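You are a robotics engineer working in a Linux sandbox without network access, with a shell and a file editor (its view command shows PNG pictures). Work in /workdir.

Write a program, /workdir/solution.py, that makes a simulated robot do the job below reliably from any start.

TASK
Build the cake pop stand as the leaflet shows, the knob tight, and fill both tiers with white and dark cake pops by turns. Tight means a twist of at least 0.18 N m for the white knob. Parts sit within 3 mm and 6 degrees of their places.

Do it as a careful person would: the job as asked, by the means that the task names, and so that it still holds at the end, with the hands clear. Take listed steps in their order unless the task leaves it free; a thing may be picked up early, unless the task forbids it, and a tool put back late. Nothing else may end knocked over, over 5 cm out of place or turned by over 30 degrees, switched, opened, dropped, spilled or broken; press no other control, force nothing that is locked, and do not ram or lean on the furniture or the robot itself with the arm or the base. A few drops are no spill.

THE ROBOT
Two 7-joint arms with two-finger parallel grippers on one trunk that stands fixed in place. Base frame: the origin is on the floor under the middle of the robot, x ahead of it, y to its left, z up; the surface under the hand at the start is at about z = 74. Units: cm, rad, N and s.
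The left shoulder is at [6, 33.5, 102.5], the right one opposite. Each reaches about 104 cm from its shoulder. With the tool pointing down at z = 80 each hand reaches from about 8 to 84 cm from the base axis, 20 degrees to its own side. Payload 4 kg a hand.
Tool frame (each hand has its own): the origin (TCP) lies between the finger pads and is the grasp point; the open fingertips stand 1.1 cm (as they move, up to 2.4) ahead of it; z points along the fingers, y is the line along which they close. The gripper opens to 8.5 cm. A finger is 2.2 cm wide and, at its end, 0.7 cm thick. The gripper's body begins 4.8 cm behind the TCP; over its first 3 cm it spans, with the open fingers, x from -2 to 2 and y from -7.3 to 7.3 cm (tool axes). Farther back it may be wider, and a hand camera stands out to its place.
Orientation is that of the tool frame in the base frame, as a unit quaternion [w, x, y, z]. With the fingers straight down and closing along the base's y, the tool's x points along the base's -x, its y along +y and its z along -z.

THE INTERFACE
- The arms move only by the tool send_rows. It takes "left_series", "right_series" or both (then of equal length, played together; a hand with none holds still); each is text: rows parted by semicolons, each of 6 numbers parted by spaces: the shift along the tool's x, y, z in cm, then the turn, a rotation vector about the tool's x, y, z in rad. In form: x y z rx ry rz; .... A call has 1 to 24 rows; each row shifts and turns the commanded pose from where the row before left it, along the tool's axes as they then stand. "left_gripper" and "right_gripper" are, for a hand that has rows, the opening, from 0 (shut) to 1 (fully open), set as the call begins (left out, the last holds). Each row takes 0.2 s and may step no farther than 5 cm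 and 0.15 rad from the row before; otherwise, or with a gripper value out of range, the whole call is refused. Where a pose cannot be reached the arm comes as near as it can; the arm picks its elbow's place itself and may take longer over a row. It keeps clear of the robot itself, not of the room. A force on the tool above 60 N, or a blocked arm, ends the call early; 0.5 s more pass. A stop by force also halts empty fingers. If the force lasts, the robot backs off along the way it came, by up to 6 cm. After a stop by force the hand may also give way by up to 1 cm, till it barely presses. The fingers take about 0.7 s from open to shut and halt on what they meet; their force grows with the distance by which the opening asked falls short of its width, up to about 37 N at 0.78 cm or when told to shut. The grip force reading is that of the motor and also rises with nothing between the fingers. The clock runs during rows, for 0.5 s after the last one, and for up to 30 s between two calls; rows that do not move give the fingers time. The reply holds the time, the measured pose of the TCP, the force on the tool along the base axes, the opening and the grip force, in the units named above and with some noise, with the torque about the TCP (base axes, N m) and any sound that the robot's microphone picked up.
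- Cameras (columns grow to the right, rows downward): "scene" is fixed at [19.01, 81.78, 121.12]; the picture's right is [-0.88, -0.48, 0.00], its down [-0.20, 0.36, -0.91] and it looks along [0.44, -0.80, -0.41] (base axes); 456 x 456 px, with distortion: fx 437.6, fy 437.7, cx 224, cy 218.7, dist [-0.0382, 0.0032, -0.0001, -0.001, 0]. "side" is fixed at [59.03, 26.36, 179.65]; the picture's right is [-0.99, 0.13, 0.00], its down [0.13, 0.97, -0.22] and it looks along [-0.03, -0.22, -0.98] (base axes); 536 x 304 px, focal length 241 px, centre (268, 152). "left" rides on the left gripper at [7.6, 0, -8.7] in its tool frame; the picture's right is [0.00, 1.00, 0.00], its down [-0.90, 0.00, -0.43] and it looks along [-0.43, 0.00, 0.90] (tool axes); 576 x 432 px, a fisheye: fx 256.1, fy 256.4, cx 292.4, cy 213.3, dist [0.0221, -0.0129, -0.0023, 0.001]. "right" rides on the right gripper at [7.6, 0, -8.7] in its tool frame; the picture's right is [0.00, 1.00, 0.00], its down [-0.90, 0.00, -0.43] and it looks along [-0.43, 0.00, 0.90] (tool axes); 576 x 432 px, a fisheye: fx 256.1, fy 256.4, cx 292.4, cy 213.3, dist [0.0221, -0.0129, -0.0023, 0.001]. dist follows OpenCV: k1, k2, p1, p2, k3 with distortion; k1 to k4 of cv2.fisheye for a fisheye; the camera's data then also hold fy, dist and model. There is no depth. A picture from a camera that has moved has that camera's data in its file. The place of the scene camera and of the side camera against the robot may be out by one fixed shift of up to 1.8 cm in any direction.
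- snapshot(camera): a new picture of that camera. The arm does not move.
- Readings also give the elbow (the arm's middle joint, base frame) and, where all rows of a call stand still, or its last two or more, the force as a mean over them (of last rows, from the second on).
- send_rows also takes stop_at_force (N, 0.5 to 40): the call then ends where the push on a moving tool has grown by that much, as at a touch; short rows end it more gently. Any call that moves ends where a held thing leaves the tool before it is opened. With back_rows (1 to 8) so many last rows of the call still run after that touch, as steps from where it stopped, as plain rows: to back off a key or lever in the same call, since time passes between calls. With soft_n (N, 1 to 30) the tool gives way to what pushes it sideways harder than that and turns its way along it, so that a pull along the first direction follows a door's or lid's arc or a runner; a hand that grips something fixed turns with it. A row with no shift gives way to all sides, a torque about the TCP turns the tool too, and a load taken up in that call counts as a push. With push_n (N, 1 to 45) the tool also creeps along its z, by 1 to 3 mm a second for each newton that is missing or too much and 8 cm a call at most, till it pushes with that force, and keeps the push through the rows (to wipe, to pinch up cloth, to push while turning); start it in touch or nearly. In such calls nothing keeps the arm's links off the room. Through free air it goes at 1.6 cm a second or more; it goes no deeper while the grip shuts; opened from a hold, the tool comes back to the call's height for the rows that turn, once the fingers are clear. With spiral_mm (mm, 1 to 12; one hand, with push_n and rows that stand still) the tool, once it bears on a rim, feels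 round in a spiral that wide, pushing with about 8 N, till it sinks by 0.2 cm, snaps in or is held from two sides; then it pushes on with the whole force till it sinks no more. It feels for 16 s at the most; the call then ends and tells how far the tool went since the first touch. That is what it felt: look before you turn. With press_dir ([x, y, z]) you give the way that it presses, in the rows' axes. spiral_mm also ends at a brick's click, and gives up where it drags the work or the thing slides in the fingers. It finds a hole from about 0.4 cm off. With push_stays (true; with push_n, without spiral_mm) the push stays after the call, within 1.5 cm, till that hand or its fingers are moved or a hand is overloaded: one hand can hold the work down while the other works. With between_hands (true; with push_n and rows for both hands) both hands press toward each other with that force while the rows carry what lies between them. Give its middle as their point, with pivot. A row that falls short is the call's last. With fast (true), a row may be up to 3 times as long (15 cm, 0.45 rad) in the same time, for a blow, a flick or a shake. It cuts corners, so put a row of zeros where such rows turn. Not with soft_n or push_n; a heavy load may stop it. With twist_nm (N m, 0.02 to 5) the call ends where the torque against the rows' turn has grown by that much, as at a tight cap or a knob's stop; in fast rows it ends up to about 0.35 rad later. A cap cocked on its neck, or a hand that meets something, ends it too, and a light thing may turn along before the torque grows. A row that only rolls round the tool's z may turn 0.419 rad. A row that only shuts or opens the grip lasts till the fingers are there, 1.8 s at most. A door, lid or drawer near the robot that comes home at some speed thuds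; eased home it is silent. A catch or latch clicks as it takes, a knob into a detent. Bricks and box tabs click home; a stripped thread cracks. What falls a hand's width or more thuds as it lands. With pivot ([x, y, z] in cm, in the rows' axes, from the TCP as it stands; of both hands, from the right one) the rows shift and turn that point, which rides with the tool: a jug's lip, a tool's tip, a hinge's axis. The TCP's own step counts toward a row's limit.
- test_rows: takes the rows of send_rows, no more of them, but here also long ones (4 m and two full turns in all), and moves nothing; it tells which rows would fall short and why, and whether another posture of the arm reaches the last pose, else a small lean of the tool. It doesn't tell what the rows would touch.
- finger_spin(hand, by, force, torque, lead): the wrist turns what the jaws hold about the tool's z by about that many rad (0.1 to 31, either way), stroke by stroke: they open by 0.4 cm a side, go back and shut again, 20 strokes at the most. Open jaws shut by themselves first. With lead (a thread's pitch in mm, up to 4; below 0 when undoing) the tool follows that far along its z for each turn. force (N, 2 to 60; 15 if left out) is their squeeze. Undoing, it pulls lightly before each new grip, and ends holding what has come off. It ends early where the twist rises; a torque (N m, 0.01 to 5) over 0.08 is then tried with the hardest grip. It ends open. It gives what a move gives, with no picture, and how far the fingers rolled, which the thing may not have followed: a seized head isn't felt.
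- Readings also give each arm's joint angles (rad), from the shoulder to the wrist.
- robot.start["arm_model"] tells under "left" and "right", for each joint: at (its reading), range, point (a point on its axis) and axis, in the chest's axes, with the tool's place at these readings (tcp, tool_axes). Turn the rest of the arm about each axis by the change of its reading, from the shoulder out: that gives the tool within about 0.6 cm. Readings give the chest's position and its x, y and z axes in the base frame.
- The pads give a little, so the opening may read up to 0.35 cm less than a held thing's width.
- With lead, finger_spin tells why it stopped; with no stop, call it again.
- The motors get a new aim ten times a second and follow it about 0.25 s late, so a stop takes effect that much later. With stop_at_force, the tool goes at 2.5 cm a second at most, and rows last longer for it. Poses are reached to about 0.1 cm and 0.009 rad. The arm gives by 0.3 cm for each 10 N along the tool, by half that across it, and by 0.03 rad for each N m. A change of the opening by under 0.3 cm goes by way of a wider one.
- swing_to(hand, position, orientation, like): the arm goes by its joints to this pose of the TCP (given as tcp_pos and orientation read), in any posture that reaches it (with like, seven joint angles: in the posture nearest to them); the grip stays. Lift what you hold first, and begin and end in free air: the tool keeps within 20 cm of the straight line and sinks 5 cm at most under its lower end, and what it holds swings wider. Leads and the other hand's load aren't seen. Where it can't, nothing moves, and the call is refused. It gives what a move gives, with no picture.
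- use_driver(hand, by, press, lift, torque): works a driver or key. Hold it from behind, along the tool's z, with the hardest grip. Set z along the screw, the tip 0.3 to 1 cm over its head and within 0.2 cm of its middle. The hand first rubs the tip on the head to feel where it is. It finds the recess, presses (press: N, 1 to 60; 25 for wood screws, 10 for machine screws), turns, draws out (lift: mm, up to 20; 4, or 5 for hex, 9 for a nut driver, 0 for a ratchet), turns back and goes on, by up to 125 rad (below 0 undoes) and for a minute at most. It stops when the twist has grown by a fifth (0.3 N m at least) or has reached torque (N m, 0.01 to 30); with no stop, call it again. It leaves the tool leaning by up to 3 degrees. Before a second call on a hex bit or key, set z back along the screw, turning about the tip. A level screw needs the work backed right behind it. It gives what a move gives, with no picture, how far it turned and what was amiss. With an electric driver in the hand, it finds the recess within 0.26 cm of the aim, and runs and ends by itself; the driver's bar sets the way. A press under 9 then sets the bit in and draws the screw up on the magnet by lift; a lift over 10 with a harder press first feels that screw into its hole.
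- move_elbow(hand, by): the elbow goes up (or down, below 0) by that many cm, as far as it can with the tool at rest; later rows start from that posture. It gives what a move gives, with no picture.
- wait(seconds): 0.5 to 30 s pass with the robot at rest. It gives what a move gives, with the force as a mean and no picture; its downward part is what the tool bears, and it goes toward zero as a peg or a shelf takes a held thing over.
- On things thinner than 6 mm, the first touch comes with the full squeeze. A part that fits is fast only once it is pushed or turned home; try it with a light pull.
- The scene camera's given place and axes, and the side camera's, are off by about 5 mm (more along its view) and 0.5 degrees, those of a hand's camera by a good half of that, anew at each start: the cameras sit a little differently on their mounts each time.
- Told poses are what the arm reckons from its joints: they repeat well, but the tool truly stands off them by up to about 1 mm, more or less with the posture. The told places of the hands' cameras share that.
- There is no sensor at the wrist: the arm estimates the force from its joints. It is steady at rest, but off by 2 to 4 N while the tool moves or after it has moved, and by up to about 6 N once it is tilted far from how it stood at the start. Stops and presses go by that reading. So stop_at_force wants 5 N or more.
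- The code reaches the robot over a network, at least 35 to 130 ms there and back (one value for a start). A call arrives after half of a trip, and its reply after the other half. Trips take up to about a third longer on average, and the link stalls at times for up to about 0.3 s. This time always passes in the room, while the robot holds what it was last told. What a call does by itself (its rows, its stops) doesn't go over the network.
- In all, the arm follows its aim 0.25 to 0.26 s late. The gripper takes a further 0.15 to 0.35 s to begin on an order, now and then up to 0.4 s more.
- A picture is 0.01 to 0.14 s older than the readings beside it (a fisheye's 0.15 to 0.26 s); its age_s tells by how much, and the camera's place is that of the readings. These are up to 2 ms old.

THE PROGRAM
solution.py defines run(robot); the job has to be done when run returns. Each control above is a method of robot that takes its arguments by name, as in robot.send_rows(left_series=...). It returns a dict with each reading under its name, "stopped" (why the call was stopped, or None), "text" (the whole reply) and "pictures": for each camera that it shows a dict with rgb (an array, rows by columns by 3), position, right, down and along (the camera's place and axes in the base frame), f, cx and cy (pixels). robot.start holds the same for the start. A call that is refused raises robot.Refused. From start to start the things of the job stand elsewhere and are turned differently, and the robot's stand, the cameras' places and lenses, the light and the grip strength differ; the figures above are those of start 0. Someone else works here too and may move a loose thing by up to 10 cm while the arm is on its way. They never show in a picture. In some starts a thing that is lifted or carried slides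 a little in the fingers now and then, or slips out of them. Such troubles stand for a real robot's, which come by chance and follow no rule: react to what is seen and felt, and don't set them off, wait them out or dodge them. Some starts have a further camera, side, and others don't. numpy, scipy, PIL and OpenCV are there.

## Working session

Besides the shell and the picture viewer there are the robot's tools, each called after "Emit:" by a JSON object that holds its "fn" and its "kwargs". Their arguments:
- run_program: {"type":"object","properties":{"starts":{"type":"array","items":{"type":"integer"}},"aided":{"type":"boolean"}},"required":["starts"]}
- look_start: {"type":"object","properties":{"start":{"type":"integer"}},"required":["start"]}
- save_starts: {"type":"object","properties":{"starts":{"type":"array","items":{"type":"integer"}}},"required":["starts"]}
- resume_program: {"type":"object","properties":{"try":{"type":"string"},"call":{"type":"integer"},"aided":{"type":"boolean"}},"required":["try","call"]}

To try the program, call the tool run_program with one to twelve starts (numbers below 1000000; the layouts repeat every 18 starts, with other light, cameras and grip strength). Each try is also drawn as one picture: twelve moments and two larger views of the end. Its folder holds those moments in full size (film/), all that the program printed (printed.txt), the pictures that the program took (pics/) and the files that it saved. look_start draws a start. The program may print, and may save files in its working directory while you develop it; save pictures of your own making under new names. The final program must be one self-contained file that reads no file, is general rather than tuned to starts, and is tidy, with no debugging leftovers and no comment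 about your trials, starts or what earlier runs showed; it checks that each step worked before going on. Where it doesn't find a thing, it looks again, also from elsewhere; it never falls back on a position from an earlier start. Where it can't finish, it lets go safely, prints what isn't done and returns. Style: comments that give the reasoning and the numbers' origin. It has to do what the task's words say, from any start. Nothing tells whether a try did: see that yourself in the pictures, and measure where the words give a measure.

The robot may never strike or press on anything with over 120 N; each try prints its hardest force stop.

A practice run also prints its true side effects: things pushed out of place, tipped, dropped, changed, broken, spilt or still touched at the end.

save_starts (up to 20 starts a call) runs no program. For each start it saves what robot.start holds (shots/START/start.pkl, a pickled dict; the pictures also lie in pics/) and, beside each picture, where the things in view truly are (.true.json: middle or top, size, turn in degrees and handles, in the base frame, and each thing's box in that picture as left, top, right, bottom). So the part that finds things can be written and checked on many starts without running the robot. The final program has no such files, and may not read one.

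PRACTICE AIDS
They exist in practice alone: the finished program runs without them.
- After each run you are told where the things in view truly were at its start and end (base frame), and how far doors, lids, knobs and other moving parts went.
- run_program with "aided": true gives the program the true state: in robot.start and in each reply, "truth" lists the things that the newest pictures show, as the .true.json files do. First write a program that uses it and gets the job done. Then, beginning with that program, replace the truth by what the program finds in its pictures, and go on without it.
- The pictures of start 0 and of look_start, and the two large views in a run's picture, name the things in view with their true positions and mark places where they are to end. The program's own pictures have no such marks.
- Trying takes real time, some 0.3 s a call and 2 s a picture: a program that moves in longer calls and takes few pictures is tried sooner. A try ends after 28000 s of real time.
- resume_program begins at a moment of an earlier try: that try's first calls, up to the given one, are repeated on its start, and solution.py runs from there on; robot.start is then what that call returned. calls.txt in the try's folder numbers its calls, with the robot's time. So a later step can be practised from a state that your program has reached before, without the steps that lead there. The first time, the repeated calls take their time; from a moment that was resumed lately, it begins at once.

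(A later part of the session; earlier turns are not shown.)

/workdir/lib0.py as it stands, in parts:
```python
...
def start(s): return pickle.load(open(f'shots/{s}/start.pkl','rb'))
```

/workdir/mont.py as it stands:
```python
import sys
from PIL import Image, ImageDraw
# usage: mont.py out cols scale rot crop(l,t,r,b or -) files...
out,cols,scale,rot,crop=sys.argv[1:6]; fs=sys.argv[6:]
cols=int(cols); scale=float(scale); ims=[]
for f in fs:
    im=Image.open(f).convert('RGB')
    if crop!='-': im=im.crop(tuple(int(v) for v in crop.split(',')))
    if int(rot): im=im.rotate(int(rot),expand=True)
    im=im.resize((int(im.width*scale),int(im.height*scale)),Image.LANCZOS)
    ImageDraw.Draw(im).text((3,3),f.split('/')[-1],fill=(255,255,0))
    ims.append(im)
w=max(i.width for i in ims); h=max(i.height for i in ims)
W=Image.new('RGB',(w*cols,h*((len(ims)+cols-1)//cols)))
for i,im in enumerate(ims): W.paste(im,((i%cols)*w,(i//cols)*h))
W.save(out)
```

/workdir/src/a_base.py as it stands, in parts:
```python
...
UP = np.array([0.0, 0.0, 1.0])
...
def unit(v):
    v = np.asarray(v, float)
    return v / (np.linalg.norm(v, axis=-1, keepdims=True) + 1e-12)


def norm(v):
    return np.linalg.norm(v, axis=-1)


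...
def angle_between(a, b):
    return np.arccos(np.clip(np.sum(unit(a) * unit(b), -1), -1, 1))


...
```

Emit:
{"fn": "run_program", "kwargs": {"starts": [37,38,40,41,42,43,44,45], "aided": true}}

```text
start 37: the program ran to its end; ended at 46 s after 38 calls; force stops 0; side effects: none; picture: runs/011_start37/film.png
truly, at the start (base frame, cm): round stand foot middle [63.5, 10.8, 80.7], turned -92.0 degrees; white column middle [54.7, 33.2, 76.0], turned 39.0 degrees; upper tier middle [71.9, 36.8, 76.6], turned -180.0 degrees; brass collar middle [61.3, 41.7, 75.0], turned -118.0 degrees; white cake pop middle [60.5, -7.4, 80.0], turned -90.0 degrees; dark cake pop middle [60.3, -21.4, 80.0], turned -90.0 degrees; white cake pop middle [47.0, -5.8, 75.0], turned -7.0 degrees; dark cake pop middle [67.4, -4.1, 80.0], turned -90.0 degrees; white cake pop middle [67.4, -10.9, 80.0], turned -90.0 degrees; dark cake pop middle [67.3, -25.0, 80.0], turned -90.0 degrees; white cake pop middle [67.4, -18.1, 80.0], turned -90.0 degrees; dark cake pop middle [85.1, -15.4, 75.0], turned 82.0 degrees; white cake pop middle [87.7, -22.1, 75.0], turned 95.0 degrees; dark cake pop middle [74.3, -7.4, 80.0], turned -90.0 degrees; white knob middle [75.2, 28.2, 75.9], turned -90.0 degrees; stand parts tray middle [69.2, 35.2, 74.5], turned -90.0 degrees
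truly, at the end (base frame, cm): round stand foot middle [63.5, 10.8, 80.7], turned -92.0 degrees; white column middle [54.7, 33.2, 76.0], turned 39.0 degrees; upper tier middle [71.9, 36.8, 76.6], turned -180.0 degrees; brass collar middle [61.3, 41.7, 75.0], turned -118.0 degrees; white cake pop middle [60.5, -7.4, 80.0], turned -90.0 degrees; dark cake pop middle [60.3, -21.4, 80.0], turned -90.0 degrees; white cake pop middle [47.0, -5.8, 75.0], turned -7.0 degrees; dark cake pop middle [67.4, -4.1, 80.0], turned -90.0 degrees; white cake pop middle [67.4, -10.9, 80.0], turned -90.0 degrees; dark cake pop middle [67.3, -25.0, 80.0], turned -90.0 degrees; white cake pop middle [67.4, -18.1, 80.0], turned -90.0 degrees; dark cake pop middle [85.1, -15.4, 75.0], turned 82.0 degrees; white cake pop middle [87.7, -22.1, 75.0], turned 95.0 degrees; dark cake pop middle [74.3, -7.4, 80.0], turned -90.0 degrees; white knob middle [75.2, 28.2, 75.9], turned -90.0 degrees; stand parts tray middle [69.2, 35.2, 74.5], turned -90.0 degrees

start 38: the program ran to its end; ended at 46 s after 38 calls; force stops 0; side effects: none; picture: runs/011_start38/film.png
truly, at the start (base frame, cm): round stand foot middle [64.1, 10.4, 80.7], turned -81.0 degrees; white column middle [69.2, 28.5, 76.4], turned -108.0 degrees; upper tier middle [66.3, 40.9, 76.6], turned -2.0 degrees; brass collar middle [54.7, 27.6, 74.6], turned 8.0 degrees; white cake pop middle [61.5, 2.2, 77.6], turned 155.0 degrees; dark cake pop middle [53.1, -31.3, 75.0], turned -157.0 degrees; white cake pop middle [58.4, -17.1, 77.9], turned 8.0 degrees; dark cake pop middle [67.4, -4.0, 80.0], turned -90.0 degrees; white cake pop middle [67.4, -10.9, 80.0], turned -90.0 degrees; dark cake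 pop middle [67.3, -25.0, 80.0], turned -90.0 degrees; white cake pop middle [67.4, -18.1, 80.0], turned -90.0 degrees; dark cake pop middle [81.4, -13.8, 75.0], turned 45.0 degrees; white cake pop middle [74.4, -21.5, 80.0], turned -90.0 degrees; dark cake pop middle [74.3, -7.4, 80.0], turned -90.0 degrees; white knob middle [74.5, 28.0, 75.9], turned -90.0 degrees; drying block middle [67.4, -14.5, 75.8], turned -90.0 degrees
truly, at the end (base frame, cm): round stand foot middle [64.1, 10.4, 80.7], turned -81.0 degrees; white column middle [69.2, 28.5, 76.4], turned -108.0 degrees; upper tier middle [66.3, 40.9, 76.6], turned -2.0 degrees; brass collar middle [54.7, 27.6, 74.6], turned 8.0 degrees; white cake pop middle [61.5, 2.2, 77.6], turned 155.0 degrees; dark cake pop middle [53.1, -31.3, 75.0], turned -157.0 degrees; white cake pop middle [58.4, -17.1, 77.9], turned 8.0 degrees; dark cake pop middle [67.4, -4.0, 80.0], turned -90.0 degrees; white cake pop middle [67.4, -10.9, 80.0], turned -90.0 degrees; dark cake pop middle [67.3, -25.0, 80.0], turned -90.0 degrees; white cake pop middle [67.4, -18.1, 80.0], turned -90.0 degrees; dark cake pop middle [81.4, -13.8, 75.0], turned 45.0 degrees; white cake pop middle [74.4, -21.5, 80.0], turned -90.0 degrees; dark cake pop middle [74.3, -7.4, 80.0], turned -90.0 degrees; white knob middle [74.5, 28.0, 75.9], turned -90.0 degrees; stand parts tray middle [68.5, 35.0, 74.5], turned -90.0 degrees

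start 40: the program ran to its end; ended at 37 s after 38 calls; force stops 0; side effects: none; picture: runs/011_start40/film.png
truly, at the start (base frame, cm): round stand foot middle [65.0, 15.8, 80.7], turned -99.0 degrees; white column middle [67.1, 34.2, 76.4], turned 118.0 degrees; upper tier middle [70.0, 44.8, 76.6], turned -25.0 degrees; brass collar middle [59.1, 37.4, 75.0], turned -92.0 degrees; white cake pop middle [46.2, 0.5, 75.0], turned -81.0 degrees; dark cake pop middle [53.7, -25.4, 75.0], turned -81.0 degrees; white cake pop middle [55.8, -7.4, 75.0], turned -176.0 degrees; dark cake pop middle [67.4, 1.0, 80.0], turned -90.0 degrees; white cake pop middle [67.4, -5.9, 80.0], turned -90.0 degrees; dark cake pop middle [67.3, -20.0, 80.0], turned -90.0 degrees; white cake pop middle [67.4, -13.1, 80.0], turned -90.0 degrees; dark cake pop middle [74.3, -9.4, 80.0], turned -90.0 degrees; white cake pop middle [74.4, -16.5, 80.0], turned -90.0 degrees; dark cake pop middle [74.3, -2.4, 80.0], turned -90.0 degrees; white knob middle [75.9, 32.8, 75.9], turned 158.0 degrees; churn bridge middle [58.1, -76.5, 79.3], turned -90.0 degrees
truly, at the end (base frame, cm): round stand foot middle [65.0, 15.8, 80.7], turned -99.0 degrees; white column middle [67.1, 34.2, 76.4], turned 118.0 degrees; upper tier middle [70.0, 44.8, 76.6], turned -25.0 degrees; brass collar middle [59.1, 37.4, 75.0], turned -92.0 degrees; white cake pop middle [46.2, 0.5, 75.0], turned -81.0 degrees; dark cake pop middle [53.7, -25.4, 75.0], turned -81.0 degrees; white cake pop middle [55.8, -7.4, 75.0], turned -176.0 degrees; dark cake pop middle [67.4, 1.0, 80.0], turned -90.0 degrees; white cake pop middle [67.4, -5.9, 80.0], turned -90.0 degrees; dark cake pop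 middle [67.3, -20.0, 80.0], turned -90.0 degrees; white cake pop middle [67.4, -13.1, 80.0], turned -90.0 degrees; dark cake pop middle [74.3, -9.4, 80.0], turned -90.0 degrees; white cake pop middle [74.4, -16.5, 80.0], turned -90.0 degrees; dark cake pop middle [74.3, -2.4, 80.0], turned -90.0 degrees; white knob middle [75.9, 32.8, 75.9], turned 158.0 degrees; drying block middle [67.4, -9.5, 75.8], turned -90.0 degrees
right [ 71.   -12.    97.     0.44   0.    -3.14] err [-18.25  -0.21   2.65  -0.38   0.     2.71] [1.058, 1.251, 2.082, 1.419, -1.325, 2.051, -3.065] der); short by 0.8 cm and 0.122 rad)
right joints allow a turn about the tool's z of: [0.0, -6.283]
chest position: [0.01, -0.01, 102.5]
chest axes: [[1.0, 0.0, 0.0], [0.0, 1.0, 0.0], [0.0, 0.0, 1.0]]
right [ 71.   -38.    97.     0.44   0.    -3.14] err [-1.823e+01  2.553e+01  2.540e+00 -3.800e-01  1.000e-02  2.700e+00] [1.059, 1.253, 2.084, 1.435, -1.326, 2.042, -3.061] der); short by 1.2 cm and 0.105 rad)
right joints allow a turn about the tool's z of: [0.0, -6.283]
chest position: [0.01, -0.01, 102.5]
chest axes: [[1.0, 0.0, 0.0], [0.0, 1.0, 0.0], [0.0, 0.0, 1.0]]
right [ 47.   -38.    97.     0.44   0.    -3.14] err [ 5.730e+00  2.529e+01  2.520e+00 -3.800e-01  1.000e-02  2.700e+00] [1.058, 1.253, 2.084, 1.44, -1.323, 2.042, -3.063] der); short by 0.9 cm and 0.105 rad)
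right joints allow a turn about the tool's z of: [0.0, -6.283]
chest position: [0.01, -0.01, 102.5]
chest axes: [[1.0, 0.0, 0.0], [0.0, 1.0, 0.0], [0.0, 0.0, 1.0]]
right [ 47.   -12.    97.     0.44   0.    -3.14] err [ 5.6  -0.74  2.52 -0.37  0.01  2.69] [1.063, 1.253, 2.089, 1.456, -1.323, 2.037, -3.065] der); short by 0.2 cm and 0.122 rad)
right joints allow a turn about the tool's z of: [0.0, -6.283]
chest position: [0.01, -0.01, 102.5]
chest axes: [[1.0, 0.0, 0.0], [0.0, 1.0, 0.0], [0.0, 0.0, 1.0]]
right [ 47.   -25.    97.     0.44   0.    -3.14] err [ 5.480e+00  1.216e+01  2.430e+00 -3.700e-01  1.000e-02  2.680e+00] [1.061, 1.264, 2.101, 1.463, -1.33, 2.047, -3.065] der); short by 0.4 cm and 0.105 rad)
right joints allow a turn about the tool's z of: [0.0, -6.283]
chest position: [0.01, -0.01, 102.5]
chest axes: [[1.0, 0.0, 0.0], [0.0, 1.0, 0.0], [0.0, 0.0, 1.0]]
right [ 38.   -42.   102.     0.     0.    -3.14] err [ 1.442e+01  2.897e+01 -2.580e+00  8.000e-02  1.000e-02  2.670e+00] [1.061, 1.262, 2.101, 1.47, -1.326, 2.046, -3.065] der); short by 1.4 cm and 0.122 rad)
right joints allow a turn about the tool's z of: [0.0, -6.283]
chest position: [0.01, -0.01, 102.5]
chest axes: [[1.0, 0.0, 0.0], [0.0, 1.0, 0.0], [0.0, 0.0, 1.0]]

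start 41: the program ran to its end; ended at 44 s after 38 calls; force stops 0; side effects: none; picture: runs/011_start41/film.png
truly, at the start (base frame, cm): round stand foot middle [57.5, 5.0, 80.7], turned -95.0 degrees; white column middle [49.7, 23.8, 76.0], turned -104.0 degrees; upper tier middle [65.3, 36.0, 76.6], turned 171.0 degrees; brass collar middle [49.7, 34.9, 74.6], turned -158.0 degrees; white cake pop middle [53.1, -12.0, 77.7], turned 151.0 degrees; dark cake pop middle [55.3, -26.4, 80.0], turned -90.0 degrees; white cake pop middle [49.1, -19.2, 75.0], turned 162.0 degrees; dark cake pop middle [62.4, -9.1, 80.0], turned -90.0 degrees; white cake pop middle [62.4, -15.9, 80.0], turned -90.0 degrees; dark cake pop middle [62.3, -30.0, 80.0], turned -90.0 degrees; white cake pop middle [62.4, -23.1, 80.0], turned -90.0 degrees; dark cake pop middle [69.3, -19.4, 80.0], turned -90.0 degrees; white cake pop middle [82.3, -19.4, 75.0], turned 60.0 degrees; dark cake pop middle [71.1, -14.6, 77.9], turned -97.0 degrees; white knob middle [68.4, 23.0, 75.9], turned -90.0 degrees; stand parts tray middle [62.4, 30.0, 74.5], turned -90.0 degrees
truly, at the end (base frame, cm): round stand foot middle [57.5, 5.0, 80.7], turned -95.0 degrees; white column middle [49.7, 23.8, 76.0], turned -104.0 degrees; upper tier middle [65.3, 36.0, 76.6], turned 171.0 degrees; brass collar middle [49.7, 34.9, 74.6], turned -158.0 degrees; white cake pop middle [53.1, -12.0, 77.7], turned 151.0 degrees; dark cake pop middle [55.3, -26.4, 80.0], turned -90.0 degrees; white cake pop middle [49.1, -19.2, 75.0], turned 162.0 degrees; dark cake pop middle [62.4, -9.1, 80.0], turned -90.0 degrees; white cake pop middle [62.4, -15.9, 80.0], turned -90.0 degrees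; dark cake pop middle [62.3, -30.0, 80.0], turned -90.0 degrees; white cake pop middle [62.4, -23.1, 80.0], turned -90.0 degrees; dark cake pop middle [69.3, -19.4, 80.0], turned -90.0 degrees; white cake pop middle [82.3, -19.4, 75.0], turned 60.0 degrees; dark cake pop middle [71.1, -14.6, 77.9], turned -97.0 degrees; white knob middle [68.4, 23.0, 75.9], turned -90.0 degrees; stand parts tray middle [62.4, 30.0, 74.5], turned -90.0 degrees

start 42: the program ran to its end; ended at 40 s after 38 calls; force stops 0; side effects: none; picture: runs/011_start42/film.png
truly, at the start (base frame, cm): round stand foot middle [62.2, 0.4, 80.7], turned -94.0 degrees; white column middle [54.3, 24.1, 76.0], turned 88.0 degrees; upper tier middle [67.9, 30.0, 76.6], turned -88.0 degrees; brass collar middle [63.2, 21.6, 75.0], turned -44.0 degrees; white cake pop middle [58.2, -16.7, 79.5], turned 110.0 degrees; dark cake pop middle [57.1, -34.0, 75.0], turned 0.0 degrees; white cake pop middle [47.4, -27.0, 75.0], turned 168.0 degrees; dark cake pop middle [67.4, -14.0, 80.0], turned -90.0 degrees; white cake pop middle [67.5, -20.9, 80.0], turned -90.0 degrees; dark cake pop middle [67.3, -35.0, 80.0], turned -90.0 degrees; white cake pop middle [67.4, -28.1, 80.0], turned -90.0 degrees; dark cake pop middle [80.0, -25.3, 75.0], turned -175.0 degrees; white cake pop middle [85.4, -36.4, 75.0], turned 116.0 degrees; dark cake pop middle [74.3, -17.4, 80.0], turned -90.0 degrees; white knob middle [73.6, 21.7, 75.9], turned 149.0 degrees; drying block middle [67.4, -24.5, 75.8], turned -90.0 degrees
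truly, at the end (base frame, cm): round stand foot middle [62.2, 0.4, 80.7], turned -94.0 degrees; white column middle [54.3, 24.1, 76.0], turned 88.0 degrees; upper tier middle [67.9, 30.0, 76.6], turned -88.0 degrees; brass collar middle [63.2, 21.6, 75.0], turned -44.0 degrees; white cake pop middle [58.2, -16.7, 79.5], turned 110.0 degrees; dark cake pop middle [57.1, -34.0, 75.0], turned 0.0 degrees; white cake pop middle [47.4, -27.0, 75.0], turned 168.0 degrees; dark cake pop middle [67.4, -14.0, 80.0], turned -90.0 degrees; white cake pop middle [67.5, -20.9, 80.0], turned -90.0 degrees; dark cake pop middle [67.3, -35.0, 80.0], turned -90.0 degrees; white cake pop middle [67.4, -28.1, 80.0], turned -90.0 degrees; dark cake pop middle [80.0, -25.3, 75.0], turned -175.0 degrees; white cake pop middle [85.4, -36.4, 75.0], turned 116.0 degrees; dark cake pop middle [74.3, -17.4, 80.0], turned -90.0 degrees; white knob middle [73.6, 21.7, 75.9], turned 149.0 degrees; drying block middle [67.4, -24.5, 75.8], turned -90.0 degrees
right [ 71.   -12.    97.     0.44   0.    -3.14] err [-18.38  -0.11   2.67  -0.38   0.     2.72] [1.063, 1.253, 2.084, 1.422, -1.323, 2.049, -3.063] lder); short by 0.8 cm and 0.122 rad)
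right joints allow a turn about the tool's z of: [0.0, -6.283]
chest position: [0.0, -0.0, 102.47]
chest axes: [[1.0, 0.0, 0.0], [0.0, 1.0, 0.0], [0.0, 0.0, 1.0]]
right [ 71.   -38.    97.     0.44   0.    -3.14] err [-18.35  25.63   2.54  -0.37   0.     2.71] [1.063, 1.253, 2.086, 1.438, -1.326, 2.042, -3.06] lder); short by 1.2 cm and 0.105 rad)
right joints allow a turn about the tool's z of: [0.0, -6.283]
chest position: [0.0, -0.0, 102.47]
chest axes: [[1.0, 0.0, 0.0], [0.0, 1.0, 0.0], [0.0, 0.0, 1.0]]
right [ 47.   -38.    97.     0.44   0.    -3.14] err [ 5.61 25.35  2.47 -0.37  0.    2.7 ] [1.061, 1.255, 2.086, 1.445, -1.323, 2.04, -3.06] lder); short by 0.9 cm and 0.105 rad)
right joints allow a turn about the tool's z of: [0.0, -6.283]
chest position: [0.0, -0.0, 102.47]
chest axes: [[1.0, 0.0, 0.0], [0.0, 1.0, 0.0], [0.0, 0.0, 1.0]]
right [ 47.   -12.    97.     0.44   0.    -3.14] err [ 5.52 -0.68  2.46 -0.37  0.01  2.69] [1.066, 1.255, 2.089, 1.461, -1.323, 2.037, -3.06] lder); short by 0.2 cm and 0.122 rad)
right joints allow a turn about the tool's z of: [0.0, -6.283]
chest position: [0.0, -0.0, 102.47]
chest axes: [[1.0, 0.0, 0.0], [0.0, 1.0, 0.0], [0.0, 0.0, 1.0]]
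right [ 47.   -25.    97.     0.44   0.    -3.14] err [ 5.400e+00  1.211e+01  2.460e+00 -3.700e-01  1.000e-02  2.680e+00] [1.061, 1.265, 2.107, 1.466, -1.332, 2.051, -3.058] lder); short by 0.4 cm and 0.105 rad)
right joints allow a turn about the tool's z of: [0.0, -6.283]
chest position: [0.0, -0.0, 102.47]
chest axes: [[1.0, 0.0, 0.0], [0.0, 1.0, 0.0], [0.0, 0.0, 1.0]]
right [ 38.   -42.   102.     0.     0.    -3.14] err [ 1.432e+01  2.886e+01 -2.600e+00  8.000e-02  1.000e-02  2.660e+00] [1.061, 1.265, 2.107, 1.475, -1.326, 2.049, -3.063] lder); short by 1.3 cm and 0.122 rad)
right joints allow a turn about the tool's z of: [0.0, -6.283]
chest position: [0.0, -0.0, 102.47]
chest axes: [[1.0, 0.0, 0.0], [0.0, 1.0, 0.0], [0.0, 0.0, 1.0]]

start 43: the program ran to its end; ended at 48 s after 38 calls; force stops 0; side effects: none; picture: runs/011_start43/film.png
truly, at the start (base frame, cm): round stand foot middle [63.3, 21.2, 80.7], turned -98.0 degrees; white column middle [51.8, 44.7, 76.0], turned -169.0 degrees; upper tier middle [67.4, 49.2, 76.6], turned -90.0 degrees; brass collar middle [55.0, 38.6, 74.6], turned -22.0 degrees; white cake pop middle [60.5, 2.6, 80.0], turned -90.0 degrees; dark cake pop middle [45.8, -9.0, 75.0], turned 15.0 degrees; white cake pop middle [53.1, 0.9, 75.0], turned -20.0 degrees; dark cake pop middle [67.4, 6.0, 80.0], turned -90.0 degrees; white cake pop middle [67.4, -0.9, 80.0], turned -90.0 degrees; dark cake pop middle [67.3, -15.0, 80.0], turned -90.0 degrees; white cake pop middle [67.4, -8.1, 80.0], turned -90.0 degrees; dark cake pop middle [80.8, 0.2, 75.0], turned -40.0 degrees; white cake pop middle [74.4, -11.4, 80.0], turned -90.0 degrees; dark cake pop middle [74.3, 2.6, 80.0], turned -90.0 degrees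; white knob middle [75.5, 44.2, 75.9], turned 57.0 degrees; drying block middle [67.4, -4.5, 75.8], turned -90.0 degrees
truly, at the end (base frame, cm): round stand foot middle [63.3, 21.2, 80.7], turned -98.0 degrees; white column middle [51.8, 44.7, 76.0], turned -169.0 degrees; upper tier middle [67.4, 49.2, 76.6], turned -90.0 degrees; brass collar middle [55.0, 38.6, 74.6], turned -22.0 degrees; white cake pop middle [60.5, 2.6, 80.0], turned -90.0 degrees; dark cake pop middle [45.8, -9.0, 75.0], turned 15.0 degrees; white cake pop middle [53.1, 0.9, 75.0], turned -20.0 degrees; dark cake pop middle [67.4, 6.0, 80.0], turned -90.0 degrees; white cake pop middle [67.4, -0.9, 80.0], turned -90.0 degrees; dark cake pop middle [67.3, -15.0, 80.0], turned -90.0 degrees; white cake pop middle [67.4, -8.1, 80.0], turned -90.0 degrees; dark cake pop middle [80.8, 0.2, 75.0], turned -40.0 degrees; white cake pop middle [74.4, -11.4, 80.0], turned -90.0 degrees; dark cake pop middle [74.3, 2.6, 80.0], turned -90.0 degrees; white knob middle [75.5, 44.2, 75.9], turned 57.0 degrees; stand parts tray middle [67.4, 45.0, 74.5], turned -90.0 degrees

start 44: the program ran to its end; ended at 46 s after 38 calls; force stops 0; side effects: none; picture: runs/011_start44/film.png
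truly, at the start (base frame, cm): round stand foot middle [62.4, 21.6, 80.7], turned -92.0 degrees; white column middle [73.8, 45.1, 76.4], turned -86.0 degrees; upper tier middle [63.7, 51.0, 76.6], turned 9.0 degrees; brass collar middle [67.9, 41.9, 75.0], turned 156.0 degrees; white cake pop middle [50.9, 2.4, 75.0], turned -177.0 degrees; dark cake pop middle [60.3, -11.4, 80.0], turned -90.0 degrees; white cake pop middle [60.3, -4.5, 80.0], turned -90.0 degrees; dark cake pop middle [67.4, 6.0, 80.0], turned -90.0 degrees; white cake pop middle [67.4, -0.9, 80.0], turned -90.0 degrees; dark cake pop middle [67.3, -15.0, 80.0], turned -90.0 degrees; white cake pop middle [67.4, -8.1, 80.0], turned -90.0 degrees; dark cake pop middle [74.3, -4.4, 80.0], turned -90.0 degrees; white cake pop middle [84.5, -6.4, 75.0], turned 169.0 degrees; dark cake pop middle [74.3, 2.6, 80.0], turned -90.0 degrees; white knob middle [74.2, 36.8, 75.9], turned 44.0 degrees; drying block middle [67.4, -4.5, 75.8], turned -90.0 degrees
truly, at the end (base frame, cm): round stand foot middle [62.4, 21.6, 80.7], turned -92.0 degrees; white column middle [73.8, 45.1, 76.4], turned -86.0 degrees; upper tier middle [63.7, 51.0, 76.6], turned 9.0 degrees; brass collar middle [67.9, 41.9, 75.0], turned 156.0 degrees; white cake pop middle [50.9, 2.4, 75.0], turned -177.0 degrees; dark cake pop middle [60.3, -11.4, 80.0], turned -90.0 degrees; white cake pop middle [60.3, -4.5, 80.0], turned -90.0 degrees; dark cake pop middle [67.4, 6.0, 80.0], turned -90.0 degrees; white cake pop middle [67.4, -0.9, 80.0], turned -90.0 degrees; dark cake pop middle [67.3, -15.0, 80.0], turned -90.0 degrees; white cake pop middle [67.4, -8.1, 80.0], turned -90.0 degrees; dark cake pop middle [74.3, -4.4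, 80.0], turned -90.0 degrees; white cake pop middle [84.5, -6.4, 75.0], turned 169.0 degrees; dark cake pop middle [74.3, 2.6, 80.0], turned -90.0 degrees; white knob middle [74.2, 36.8, 75.9], turned 44.0 degrees; stand parts tray middle [67.4, 45.0, 74.5], turned -90.0 degrees

start 45: the program ran to its end; ended at 45 s after 38 calls; force stops 0; side effects: none; picture: runs/011_start45/film.png
truly, at the start (base frame, cm): round stand foot middle [62.4, 16.1, 80.7], turned -98.0 degrees; white column middle [45.6, 28.4, 76.0], turned 103.0 degrees; upper tier middle [67.4, 44.2, 76.6], turned -90.0 degrees; brass collar middle [75.4, 39.9, 75.0], turned -168.0 degrees; white cake pop middle [66.2, 8.1, 77.3], turned -162.0 degrees; dark cake pop middle [54.7, -17.9, 75.0], turned 35.0 degrees; white cake pop middle [53.1, -7.6, 75.0], turned 117.0 degrees; dark cake pop middle [67.4, 0.9, 80.0], turned -90.0 degrees; white cake pop middle [67.4, -6.0, 80.0], turned -90.0 degrees; dark cake pop middle [67.4, -20.1, 80.0], turned -90.0 degrees; white cake pop middle [67.4, -13.1, 80.0], turned -90.0 degrees; dark cake pop middle [74.3, -9.4, 80.0], turned -90.0 degrees; white cake pop middle [81.3, -16.4, 75.0], turned 12.0 degrees; dark cake pop middle [74.4, -2.5, 80.0], turned -90.0 degrees; white knob middle [73.4, 33.0, 75.9], turned -90.0 degrees; stand parts tray middle [67.4, 40.0, 74.5], turned -90.0 degrees
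truly, at the end (base frame, cm): round stand foot middle [62.4, 16.1, 80.7], turned -98.0 degrees; white column middle [45.6, 28.4, 76.0], turned 103.0 degrees; upper tier middle [67.4, 44.2, 76.6], turned -90.0 degrees; brass collar middle [75.4, 39.9, 75.0], turned -168.0 degrees; white cake pop middle [66.2, 8.1, 77.3], turned -162.0 degrees; dark cake pop middle [54.7, -17.9, 75.0], turned 35.0 degrees; white cake pop middle [53.1, -7.6, 75.0], turned 117.0 degrees; dark cake pop middle [67.4, 0.9, 80.0], turned -90.0 degrees; white cake pop middle [67.4, -6.0, 80.0], turned -90.0 degrees; dark cake pop middle [67.4, -20.1, 80.0], turned -90.0 degrees; white cake pop middle [67.4, -13.1, 80.0], turned -90.0 degrees; dark cake pop middle [74.3, -9.4, 80.0], turned -90.0 degrees; white cake pop middle [81.3, -16.4, 75.0], turned 12.0 degrees; dark cake pop middle [74.4, -2.5, 80.0], turned -90.0 degrees; white knob middle [73.4, 33.0, 75.9], turned -90.0 degrees; stand parts tray middle [67.4, 40.0, 74.5], turned -90.0 degrees
```

```bash
cd /workdir; python - <<'E'
from lib0 import *
np.set_printoptions(precision=2,suppress=True,linewidth=200)
for s in range(36):
    d=start(s)
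    if s<18 or 1: print(s,np.array(d['left_tcp_pos']).round(0),np.array(d['left_joint angles']).round(1),np.array(d['right_tcp_pos']).round(0),np.array(d['right_joint angles']).round(1), np.array(d['right_elbow']).round(0)) if s<20 else None
d=start(0)
import pprint
for side in ('left','right'):
    m=d['arm_model'][side]
    print(side,m.keys() if hasattr(m,'keys') else type(m))
    for k,v in m.items(): 
        if isinstance(v,list) and isinstance(v[0],dict):
            for j in v: print(j)
        else: print(k,v)
print([k for k in d])
E
```

```text
0 [ 43.  17. 108.] [-0.1  0.3 -0.6  1.5  0.2  1.4  2.6] [ 49. -23. 105.] [-0.4  0.5 -1.1  1.4  0.5  1.5  2.5] [ 25. -43. 139.]
1 [ 51.  19. 104.] [-0.1  0.5 -0.7  1.4  0.3  1.4  2.6] [ 48. -25. 103.] [-0.5  0.6 -1.2  1.5  0.5  1.4  2.4] [ 25. -45. 138.]
2 [ 50.  22. 100.] [-0.4  0.7 -1.2  1.5  0.7  1.4  2.3] [ 50. -21. 102.] [-0.3  0.6 -1.   1.5  0.5  1.4  2.5] [ 26. -41. 138.]
3 [ 54.   3. 110.] [ 0.5  0.7 -0.1  0.7  0.1  1.7  2.5] [ 46. -42. 102.] [ 0.5  0.4  1.   1.6 -0.3  1.3 -2.6] [ 21. -27. 141.]
4 [ 48.  25. 102.] [-0.3  0.4 -0.7  1.5  0.3  1.3  2.7] [ 44. -14. 107.] [-0.   0.4 -0.7  1.4  0.2  1.4  2.4] [ 20. -34. 142.]
5 [ 52.  15. 104.] [-0.   0.6 -0.7  1.3  0.3  1.4  2.5] [ 49. -23. 106.] [-0.5  0.6 -1.2  1.4  0.5  1.5  2.5] [ 25. -44. 138.]
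6 [ 53.  14. 101.] [ 0.   0.6 -0.7  1.3  0.4  1.4  2.5] [ 45. -30. 110.] [-0.8  0.5 -1.4  1.4  0.5  1.6  2.6] [ 19. -48. 140.]
7 [ 47.  27. 107.] [-0.6  0.5 -1.3  1.5  0.5  1.5  2.5] [ 51. -19. 102.] [-0.3  0.6 -1.   1.4  0.5  1.4  2.4] [ 28. -40. 138.]
8 [ 48.  26. 100.] [-0.6  0.6 -1.3  1.6  0.6  1.4  2.4] [ 52. -16. 101.] [-0.1  0.5 -0.7  1.4  0.3  1.4  2.5] [ 27. -35. 139.]
9 [ 48.  25. 105.] [-0.1  0.3 -0.4  1.5  0.1  1.4  2.8] [ 45. -11. 108.] [ 0.2  0.4 -0.5  1.3  0.2  1.5  2.5] [ 20. -31. 142.]
10 [ 47.  27. 103.] [-0.2  0.3 -0.4  1.6  0.1  1.3  2.9] [ 53. -13. 100.] [ 0.1  0.6 -0.6  1.3  0.3  1.3  2.5] [ 28. -32. 138.]
11 [ 44.  15. 106.] [ 0.1  0.3 -0.5  1.5  0.2  1.4  2.5] [ 52. -17. 100.] [-0.1  0.6 -0.7  1.4  0.4  1.3  2.5] [ 28. -36. 138.]
12 [ 42.  18. 110.] [ 0.1  0.2 -0.4  1.5  0.1  1.5  2.7] [ 42. -18. 106.] [-0.3  0.3 -1.   1.6  0.3  1.4  2.5] [ 19. -38. 142.]
13 [ 42.  19. 108.] [-0.1  0.2 -0.6  1.5  0.1  1.4  2.6] [ 44. -13. 106.] [ 0.   0.4 -0.7  1.4  0.2  1.4  2.4] [ 21. -33. 142.]
14 [ 53.  10. 100.] [ 0.2  0.6 -0.5  1.2  0.3  1.4  2.5] [ 46. -29. 102.] [-0.8  0.7 -1.5  1.6  0.7  1.5  2.3] [ 24. -52. 135.]
15 [ 45.  11. 105.] [ 0.1  0.4 -0.6  1.4  0.2  1.4  2.4] [ 48. -40. 103.] [ 0.7  0.6  1.4  1.6 -0.6  1.5 -2.4] [ 25. -19. 137.]
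16 [ 52.  17. 102.] [-0.   0.5 -0.6  1.3  0.3  1.4  2.6] [ 48. -25. 108.] [-0.5  0.5 -1.2  1.4  0.5  1.5  2.5] [ 23. -44. 140.]
17 [ 52.  26. 104.] [-0.5  0.7 -1.3  1.4  0.7  1.5  2.4] [ 43. -16. 106.] [-0.1  0.3 -0.8  1.5  0.2  1.4  2.5] [ 19. -35. 142.]
18 [ 44.  13. 105.] [ 0.2  0.3 -0.5  1.5  0.1  1.4  2.5] [ 43. -17. 108.] [-0.2  0.3 -0.8  1.5  0.2  1.4  2.5] [ 18. -36. 143.]
19 [ 48.  26. 105.] [ 2.4 -0.8  1.4  1.5  0.8  1.7  2.2] [ 49. -23. 106.] [-0.5  0.6 -1.2  1.4  0.5  1.5  2.5] [ 25. -44. 138.]
left dict_keys(['at', 'range', 'point', 'axis', 'slides', 'tcp', 'tool_axes'])
at [-0.07854, 0.26546, -0.63897, 1.48039, 0.1576, 1.44915, 2.58012]
range [[-3.05433, 3.05433], [-2.19911, 2.19911], [-3.05433, 3.05433], [0.03491, 2.53073], [-3.05433, 3.05433], [-2.04204, 2.04204], [-3.05433, 3.05433]]
point [[6.0, 33.0, -12.84], [5.96, 33.54, 0.0], [11.41, 34.6, 20.3], [16.59, 34.5, 40.7], [33.75, 22.92, 38.25], [42.63, 17.29, 36.95], [42.6, 17.28, 20.2]]
axis [[0.0, 0.0, -1.0], [-0.0784, 0.9969, 0.0], [0.2615, 0.0206, 0.965], [0.5108, 0.8454, -0.1564], [0.8392, -0.5298, -0.1226], [0.5337, 0.8457, -0.0007], [-0.0014, 0.0001, -1.0]]
slides [False, False, False, False, False, False, False]
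tcp [42.58, 17.28, 6.0]
tool_axes [[-1.0, 0.0015, 0.0014], [0.0015, 1.0, 0.0001], [-0.0014, 0.0001, -1.0]]
right dict_keys(['at', 'range', 'point', 'axis', 'slides', 'tcp', 'tool_axes'])
at [-0.42307, 0.54734, -1.11335, 1.4029, 0.48799, 1.48528, 2.47208]
range [[-3.05433, 3.05433], [-2.19911, 2.19911], [-3.05433, 3.05433], [0.03491, 2.53073], [-3.05433, 3.05433], [-2.04204, 2.04204], [-3.05433, 3.05433]]
point [[6.0, -33.0, -12.84], [5.78, -33.49, 0.0], [15.5, -38.57, 17.96], [25.16, -42.6, 36.23], [41.11, -29.26, 34.77], [49.38, -22.7, 33.89], [49.39, -22.67, 17.14]]
axis [[0.0, 0.0, 1.0], [0.4105, 0.9118, 0.0], [-0.4746, 0.2137, -0.8539], [-0.5173, 0.7172, 0.4669], [-0.7815, -0.6183, 0.0839], [-0.6205, 0.7842, -0.0003], [-0.0014, -0.0008, 1.0]]
slides [False, False, False, False, False, False, False]
tcp [49.41, -22.66, 2.94]
tool_axes [[-1.0, 0.0001, -0.0014], [0.0001, 1.0, 0.0008], [0.0014, 0.0008, -1.0]]
['stopped', 'text', 't', 'left_tcp_pos', 'left_orientation', 'left_wrist_force', 'left_moment', 'left_grip_width', 'left_grasp_force', 'left_joint angles', 'left_elbow', 'right_tcp_pos', 'right_orientation', 'right_wrist_force', 'right_moment', 'right_grip_width', 'right_grasp_force', 'right_joint angles', 'right_elbow', 'chest position', 'chest axes', 'pictures', 'arm_model']
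```

```bash
cd /workdir; cat > kin0.py <<'E'
import pickle,sys
exec(open('src/a_base.py').read())
np.set_printoptions(precision=2,suppress=True,linewidth=200)
def posture(side,p,R,sw):
    sg=1 if side=='left' else -1
    S=np.array([6,33.5*sg,102.5]); W=p-31*R[:,2]; d=norm(W-S); e=(W-S)/d
    a=(42.07**2-31.44**2+d*d)/(2*d); h=np.sqrt(max(42.07**2-a*a,0))
    up=unit(UP-e*e[2]); out=sg*np.cross(up,e)
    return S,W,e,up,out,a,h
for run in ('010_start0','010_start3','011_start38'):
  log=pickle.load(open(f'runs/{run}/log.pkl','rb'))
  for n,k,r in log:
    for side in ('left','right'):
      if (n=='start' or side+'_series' in k) and side+'_elbow' in r:
        w,x,y,z=r[side+'_orientation']; R=Rotation.from_quat([x,y,z,w]).as_matrix(); p=np.array(r[side+'_tcp_pos'])
        S,W,e,up,out,a,h=posture(side,p,R,0); E=np.array(r[side+'_elbow'])
        sw=np.arctan2((E-S)@out,(E-S)@up)
        f=unit(W-E); u=unit(E-S); a4=unit(np.cross(u,f)); a6=unit(np.cross(f,R[:,2])); sg=1 if side=='left' else -1
        q5=np.arctan2(np.cross(a4,a6)@f,a4@a6); q7=np.arctan2(np.cross(a6,-R[:,1])@R[:,2],a6@-R[:,1])
        if run!='011_start38': print(run[-2:],side[0],p.round(0),'sw %.2f'%sw,np.array(r[side+'_joint angles']),'%.2f %.2f %.2f %.2f'%(angle_between(u,f),sg*q5,angle_between(f,R[:,2]),sg*q7))
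E
python kin0.py
```

```text
t0 l [ 43.  17. 108.] sw 0.22 [-0.08  0.27 -0.64  1.48  0.16  1.45  2.58] 1.49 0.16 1.45 2.56
t0 r [ 49. -23. 105.] sw 0.62 [-0.42  0.55 -1.11  1.4   0.49  1.49  2.47] 1.42 0.48 1.50 2.45
t0 r [ 42. -40. 102.] sw 0.55 [-1.11  0.45 -1.31  1.73  0.44  1.31  2.86] 1.76 0.43 1.32 2.84
t0 l [ 50.  38. 100.] sw 0.24 [-0.47  0.41 -0.52  1.55  0.21  1.24  3.06] 1.56 0.21 1.24 3.05
t0 l [ 50.  12. 100.] sw 0.33 [ 0.1   0.53 -0.56  1.39  0.28  1.31  2.46] 1.40 0.29 1.31 2.45
t0 l [56.  7. 95.] sw 0.38 [ 0.22  0.73 -0.52  1.2   0.35  1.3   2.41] 1.20 0.37 1.31 2.39
t0 l [56.  7. 95.] sw 0.13 [ 0.39  0.68 -0.16  1.2   0.1   1.27  1.02] 1.20 0.12 1.27 1.00
t0 l [56.  7. 95.] sw -0.13 [ 0.6   0.67  0.23  1.22 -0.15  1.27 -0.37] 1.21 -0.13 1.27 -0.39
t0 l [71. 12. 97.] sw -0.18 [ 0.54  0.67  0.3   1.25 -0.05  0.82 -0.33] 1.24 -0.03 0.82 -0.35
t0 l [71. 38. 97.] sw -0.08 [-0.01  0.58  0.15  1.41 -0.2   0.72  0.24] 1.40 -0.17 0.72 0.21
t0 l [47. 38. 97.] sw -0.01 [-0.07  0.08  0.12  2.17 -0.2   0.46  0.35] 2.16 -0.17 0.46 0.30
t0 l [47. 12. 97.] sw -0.09 [ 0.95  0.23  0.36  1.99  0.3   0.59 -0.83] 1.97 0.32 0.60 -0.86
t0 l [47. 25. 97.] sw -0.04 [ 0.63  0.09  0.39  2.15  0.16  0.48 -0.38] 2.14 0.18 0.48 -0.42
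t0 l [ 38.  42. 102.] sw -0.07 [ 0.25  0.09  0.58  1.86 -0.06  1.2   0.36] 1.85 -0.06 1.20 0.33
t0 r [ 50. -38. 100.] sw 0.66 [-0.8   0.61 -1.14  1.54  0.56  1.35  2.74] 1.56 0.55 1.37 2.72
t0 r [ 50. -12. 100.] sw 0.65 [-0.11  0.67 -1.02  1.38  0.56  1.41  2.24] 1.39 0.56 1.42 2.22
t0 r [ 69. -12.  97.] sw 0.15 [ 0.28  0.67 -0.2   1.24  0.36  0.89 -0.35] 1.24 0.39 0.90 -0.37
t0 r [ 71. -12.  97.] sw 0.10 [ 0.32  0.68 -0.13  1.23  0.33  0.84 -0.56] 1.23 0.35 0.85 -0.59
t0 r [ 71. -38.  97.] sw 0.19 [-0.27  0.6  -0.29  1.4   0.2   0.72 -0.05] 1.40 0.23 0.73 -0.08
t0 r [ 47. -38.  97.] sw 0.05 [-0.56  0.1  -0.41  2.15 -0.06  0.46  0.2 ] 2.16 -0.03 0.46 0.15
t0 r [ 47. -12.  97.] sw 0.04 [ 0.57  0.23 -0.1   1.98  0.5   0.64 -1.02] 1.97 0.52 0.65 -1.06
t0 r [ 47. -25.  97.] sw 0.01 [ 0.21  0.1  -0.06  2.14  0.26  0.49 -0.47] 2.14 0.29 0.49 -0.52
t0 r [ 38. -42. 102.] sw 0.02 [-0.36  0.1  -0.09  1.84  0.01  1.2   0.27] 1.85 0.01 1.21 0.25
t3 l [ 54.   3. 110.] sw 0.13 [ 0.5   0.66 -0.13  0.75  0.08  1.74  2.55] 0.74 0.11 1.74 2.53
t3 r [ 46. -42. 102.] sw -0.39 [ 0.46  0.37  0.96  1.65 -0.32  1.29 -2.58] 1.63 -0.32 1.28 -2.60
t3 r [ 42. -40. 102.] sw -0.27 [ 0.61  0.23  1.    1.78 -0.2   1.24 -2.7 ] 1.76 -0.21 1.24 -2.72
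t3 l [ 50.  38. 100.] sw 0.25 [-0.47  0.41 -0.52  1.55  0.21  1.23  3.06] 1.57 0.22 1.24 3.04
t3 l [ 50.  12. 100.] sw 0.33 [ 0.1   0.53 -0.57  1.39  0.28  1.31  2.46] 1.40 0.30 1.32 2.44
t3 l [56. -4. 95.] sw 0.43 [ 0.44  0.88 -0.51  0.9   0.38  1.45  2.31] 0.90 0.41 1.45 2.29
t3 l [56. -4. 95.] sw 0.18 [ 0.56  0.84 -0.19  0.9   0.14  1.41  0.87] 0.90 0.17 1.42 0.84
t3 l [56. -4. 95.] sw -0.11 [ 0.7   0.82  0.17  0.92 -0.13  1.41 -0.57] 0.91 -0.10 1.41 -0.59
t3 l [71. 12. 97.] sw -0.15 [ 0.51  0.68  0.25  1.24 -0.01  0.82 -0.34] 1.23 0.02 0.82 -0.37
t3 l [71. 38. 97.] sw -0.03 [-0.05  0.58  0.08  1.41 -0.14  0.71  0.19] 1.40 -0.11 0.71 0.16
t3 l [47. 38. 97.] sw -0.00 [-0.15  0.08  0.03  2.16 -0.18  0.48  0.33] 2.16 -0.15 0.47 0.29
t3 l [47. 12. 97.] sw -0.08 [ 0.92  0.23  0.33  1.99  0.31  0.59 -0.83] 1.97 0.34 0.60 -0.88
t3 l [47. 25. 97.] sw -0.04 [ 0.61  0.09  0.36  2.15  0.16  0.48 -0.38] 2.14 0.20 0.48 -0.44
t3 l [ 38.  42. 102.] sw -0.07 [ 0.23  0.09  0.56  1.86 -0.05  1.21  0.34] 1.85 -0.05 1.21 0.32
t3 r [ 50. -38. 100.] sw -0.44 [ 0.5   0.46  0.93  1.58 -0.38  1.29 -2.66] 1.57 -0.38 1.28 -2.69
t3 r [ 50. -12. 100.] sw -0.80 [ 1.13  0.7   1.26  1.44 -0.66  1.48 -3.02] 1.41 -0.67 1.47 -3.04
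t3 r [ 53. -12. 100.] sw -1.82 [ 1.06  1.26  2.09  1.42 -1.33  2.05 -3.06] 1.40 -1.36 2.03 -3.07
t3 r [ 53. -12. 100.] sw -1.82 [ 1.06  1.25  2.09  1.43 -1.33  2.05 -3.06] 1.41 -1.36 2.03 -3.07
t3 r [ 53. -12. 100.] sw -1.82 [ 1.06  1.25  2.09  1.44 -1.33  2.04 -3.06] 1.42 -1.36 2.02 -3.07
t3 r [ 53. -13.  99.] sw -1.82 [ 1.06  1.25  2.09  1.45 -1.32  2.04 -3.06] 1.43 -1.35 2.02 -3.07
t3 r [ 53. -13.  99.] sw -1.82 [ 1.07  1.26  2.09  1.46 -1.32  2.04 -3.06] 1.44 -1.35 2.02 -3.07
t3 r [ 52. -13.  99.] sw -1.84 [ 1.06  1.26  2.11  1.47 -1.33  2.05 -3.06] 1.45 -1.36 2.03 -3.07
t3 r [ 52. -13.  99.] sw -1.84 [ 1.06  1.26  2.11  1.48 -1.33  2.05 -3.06] 1.46 -1.36 2.03 -3.07
```

```bash
cd /workdir; fs=""; for r in 010_start3 011_start37 011_start38 011_start40 011_start41 011_start42 011_start43 011_start44 011_start45; do fs="$fs $(ls runs/$r/pics/*_left.png | sed -n 10p)"; done; python mont.py v/s1.png 3 1.0 0 0,0,576,300 $fs
```

```text
(no output)
```

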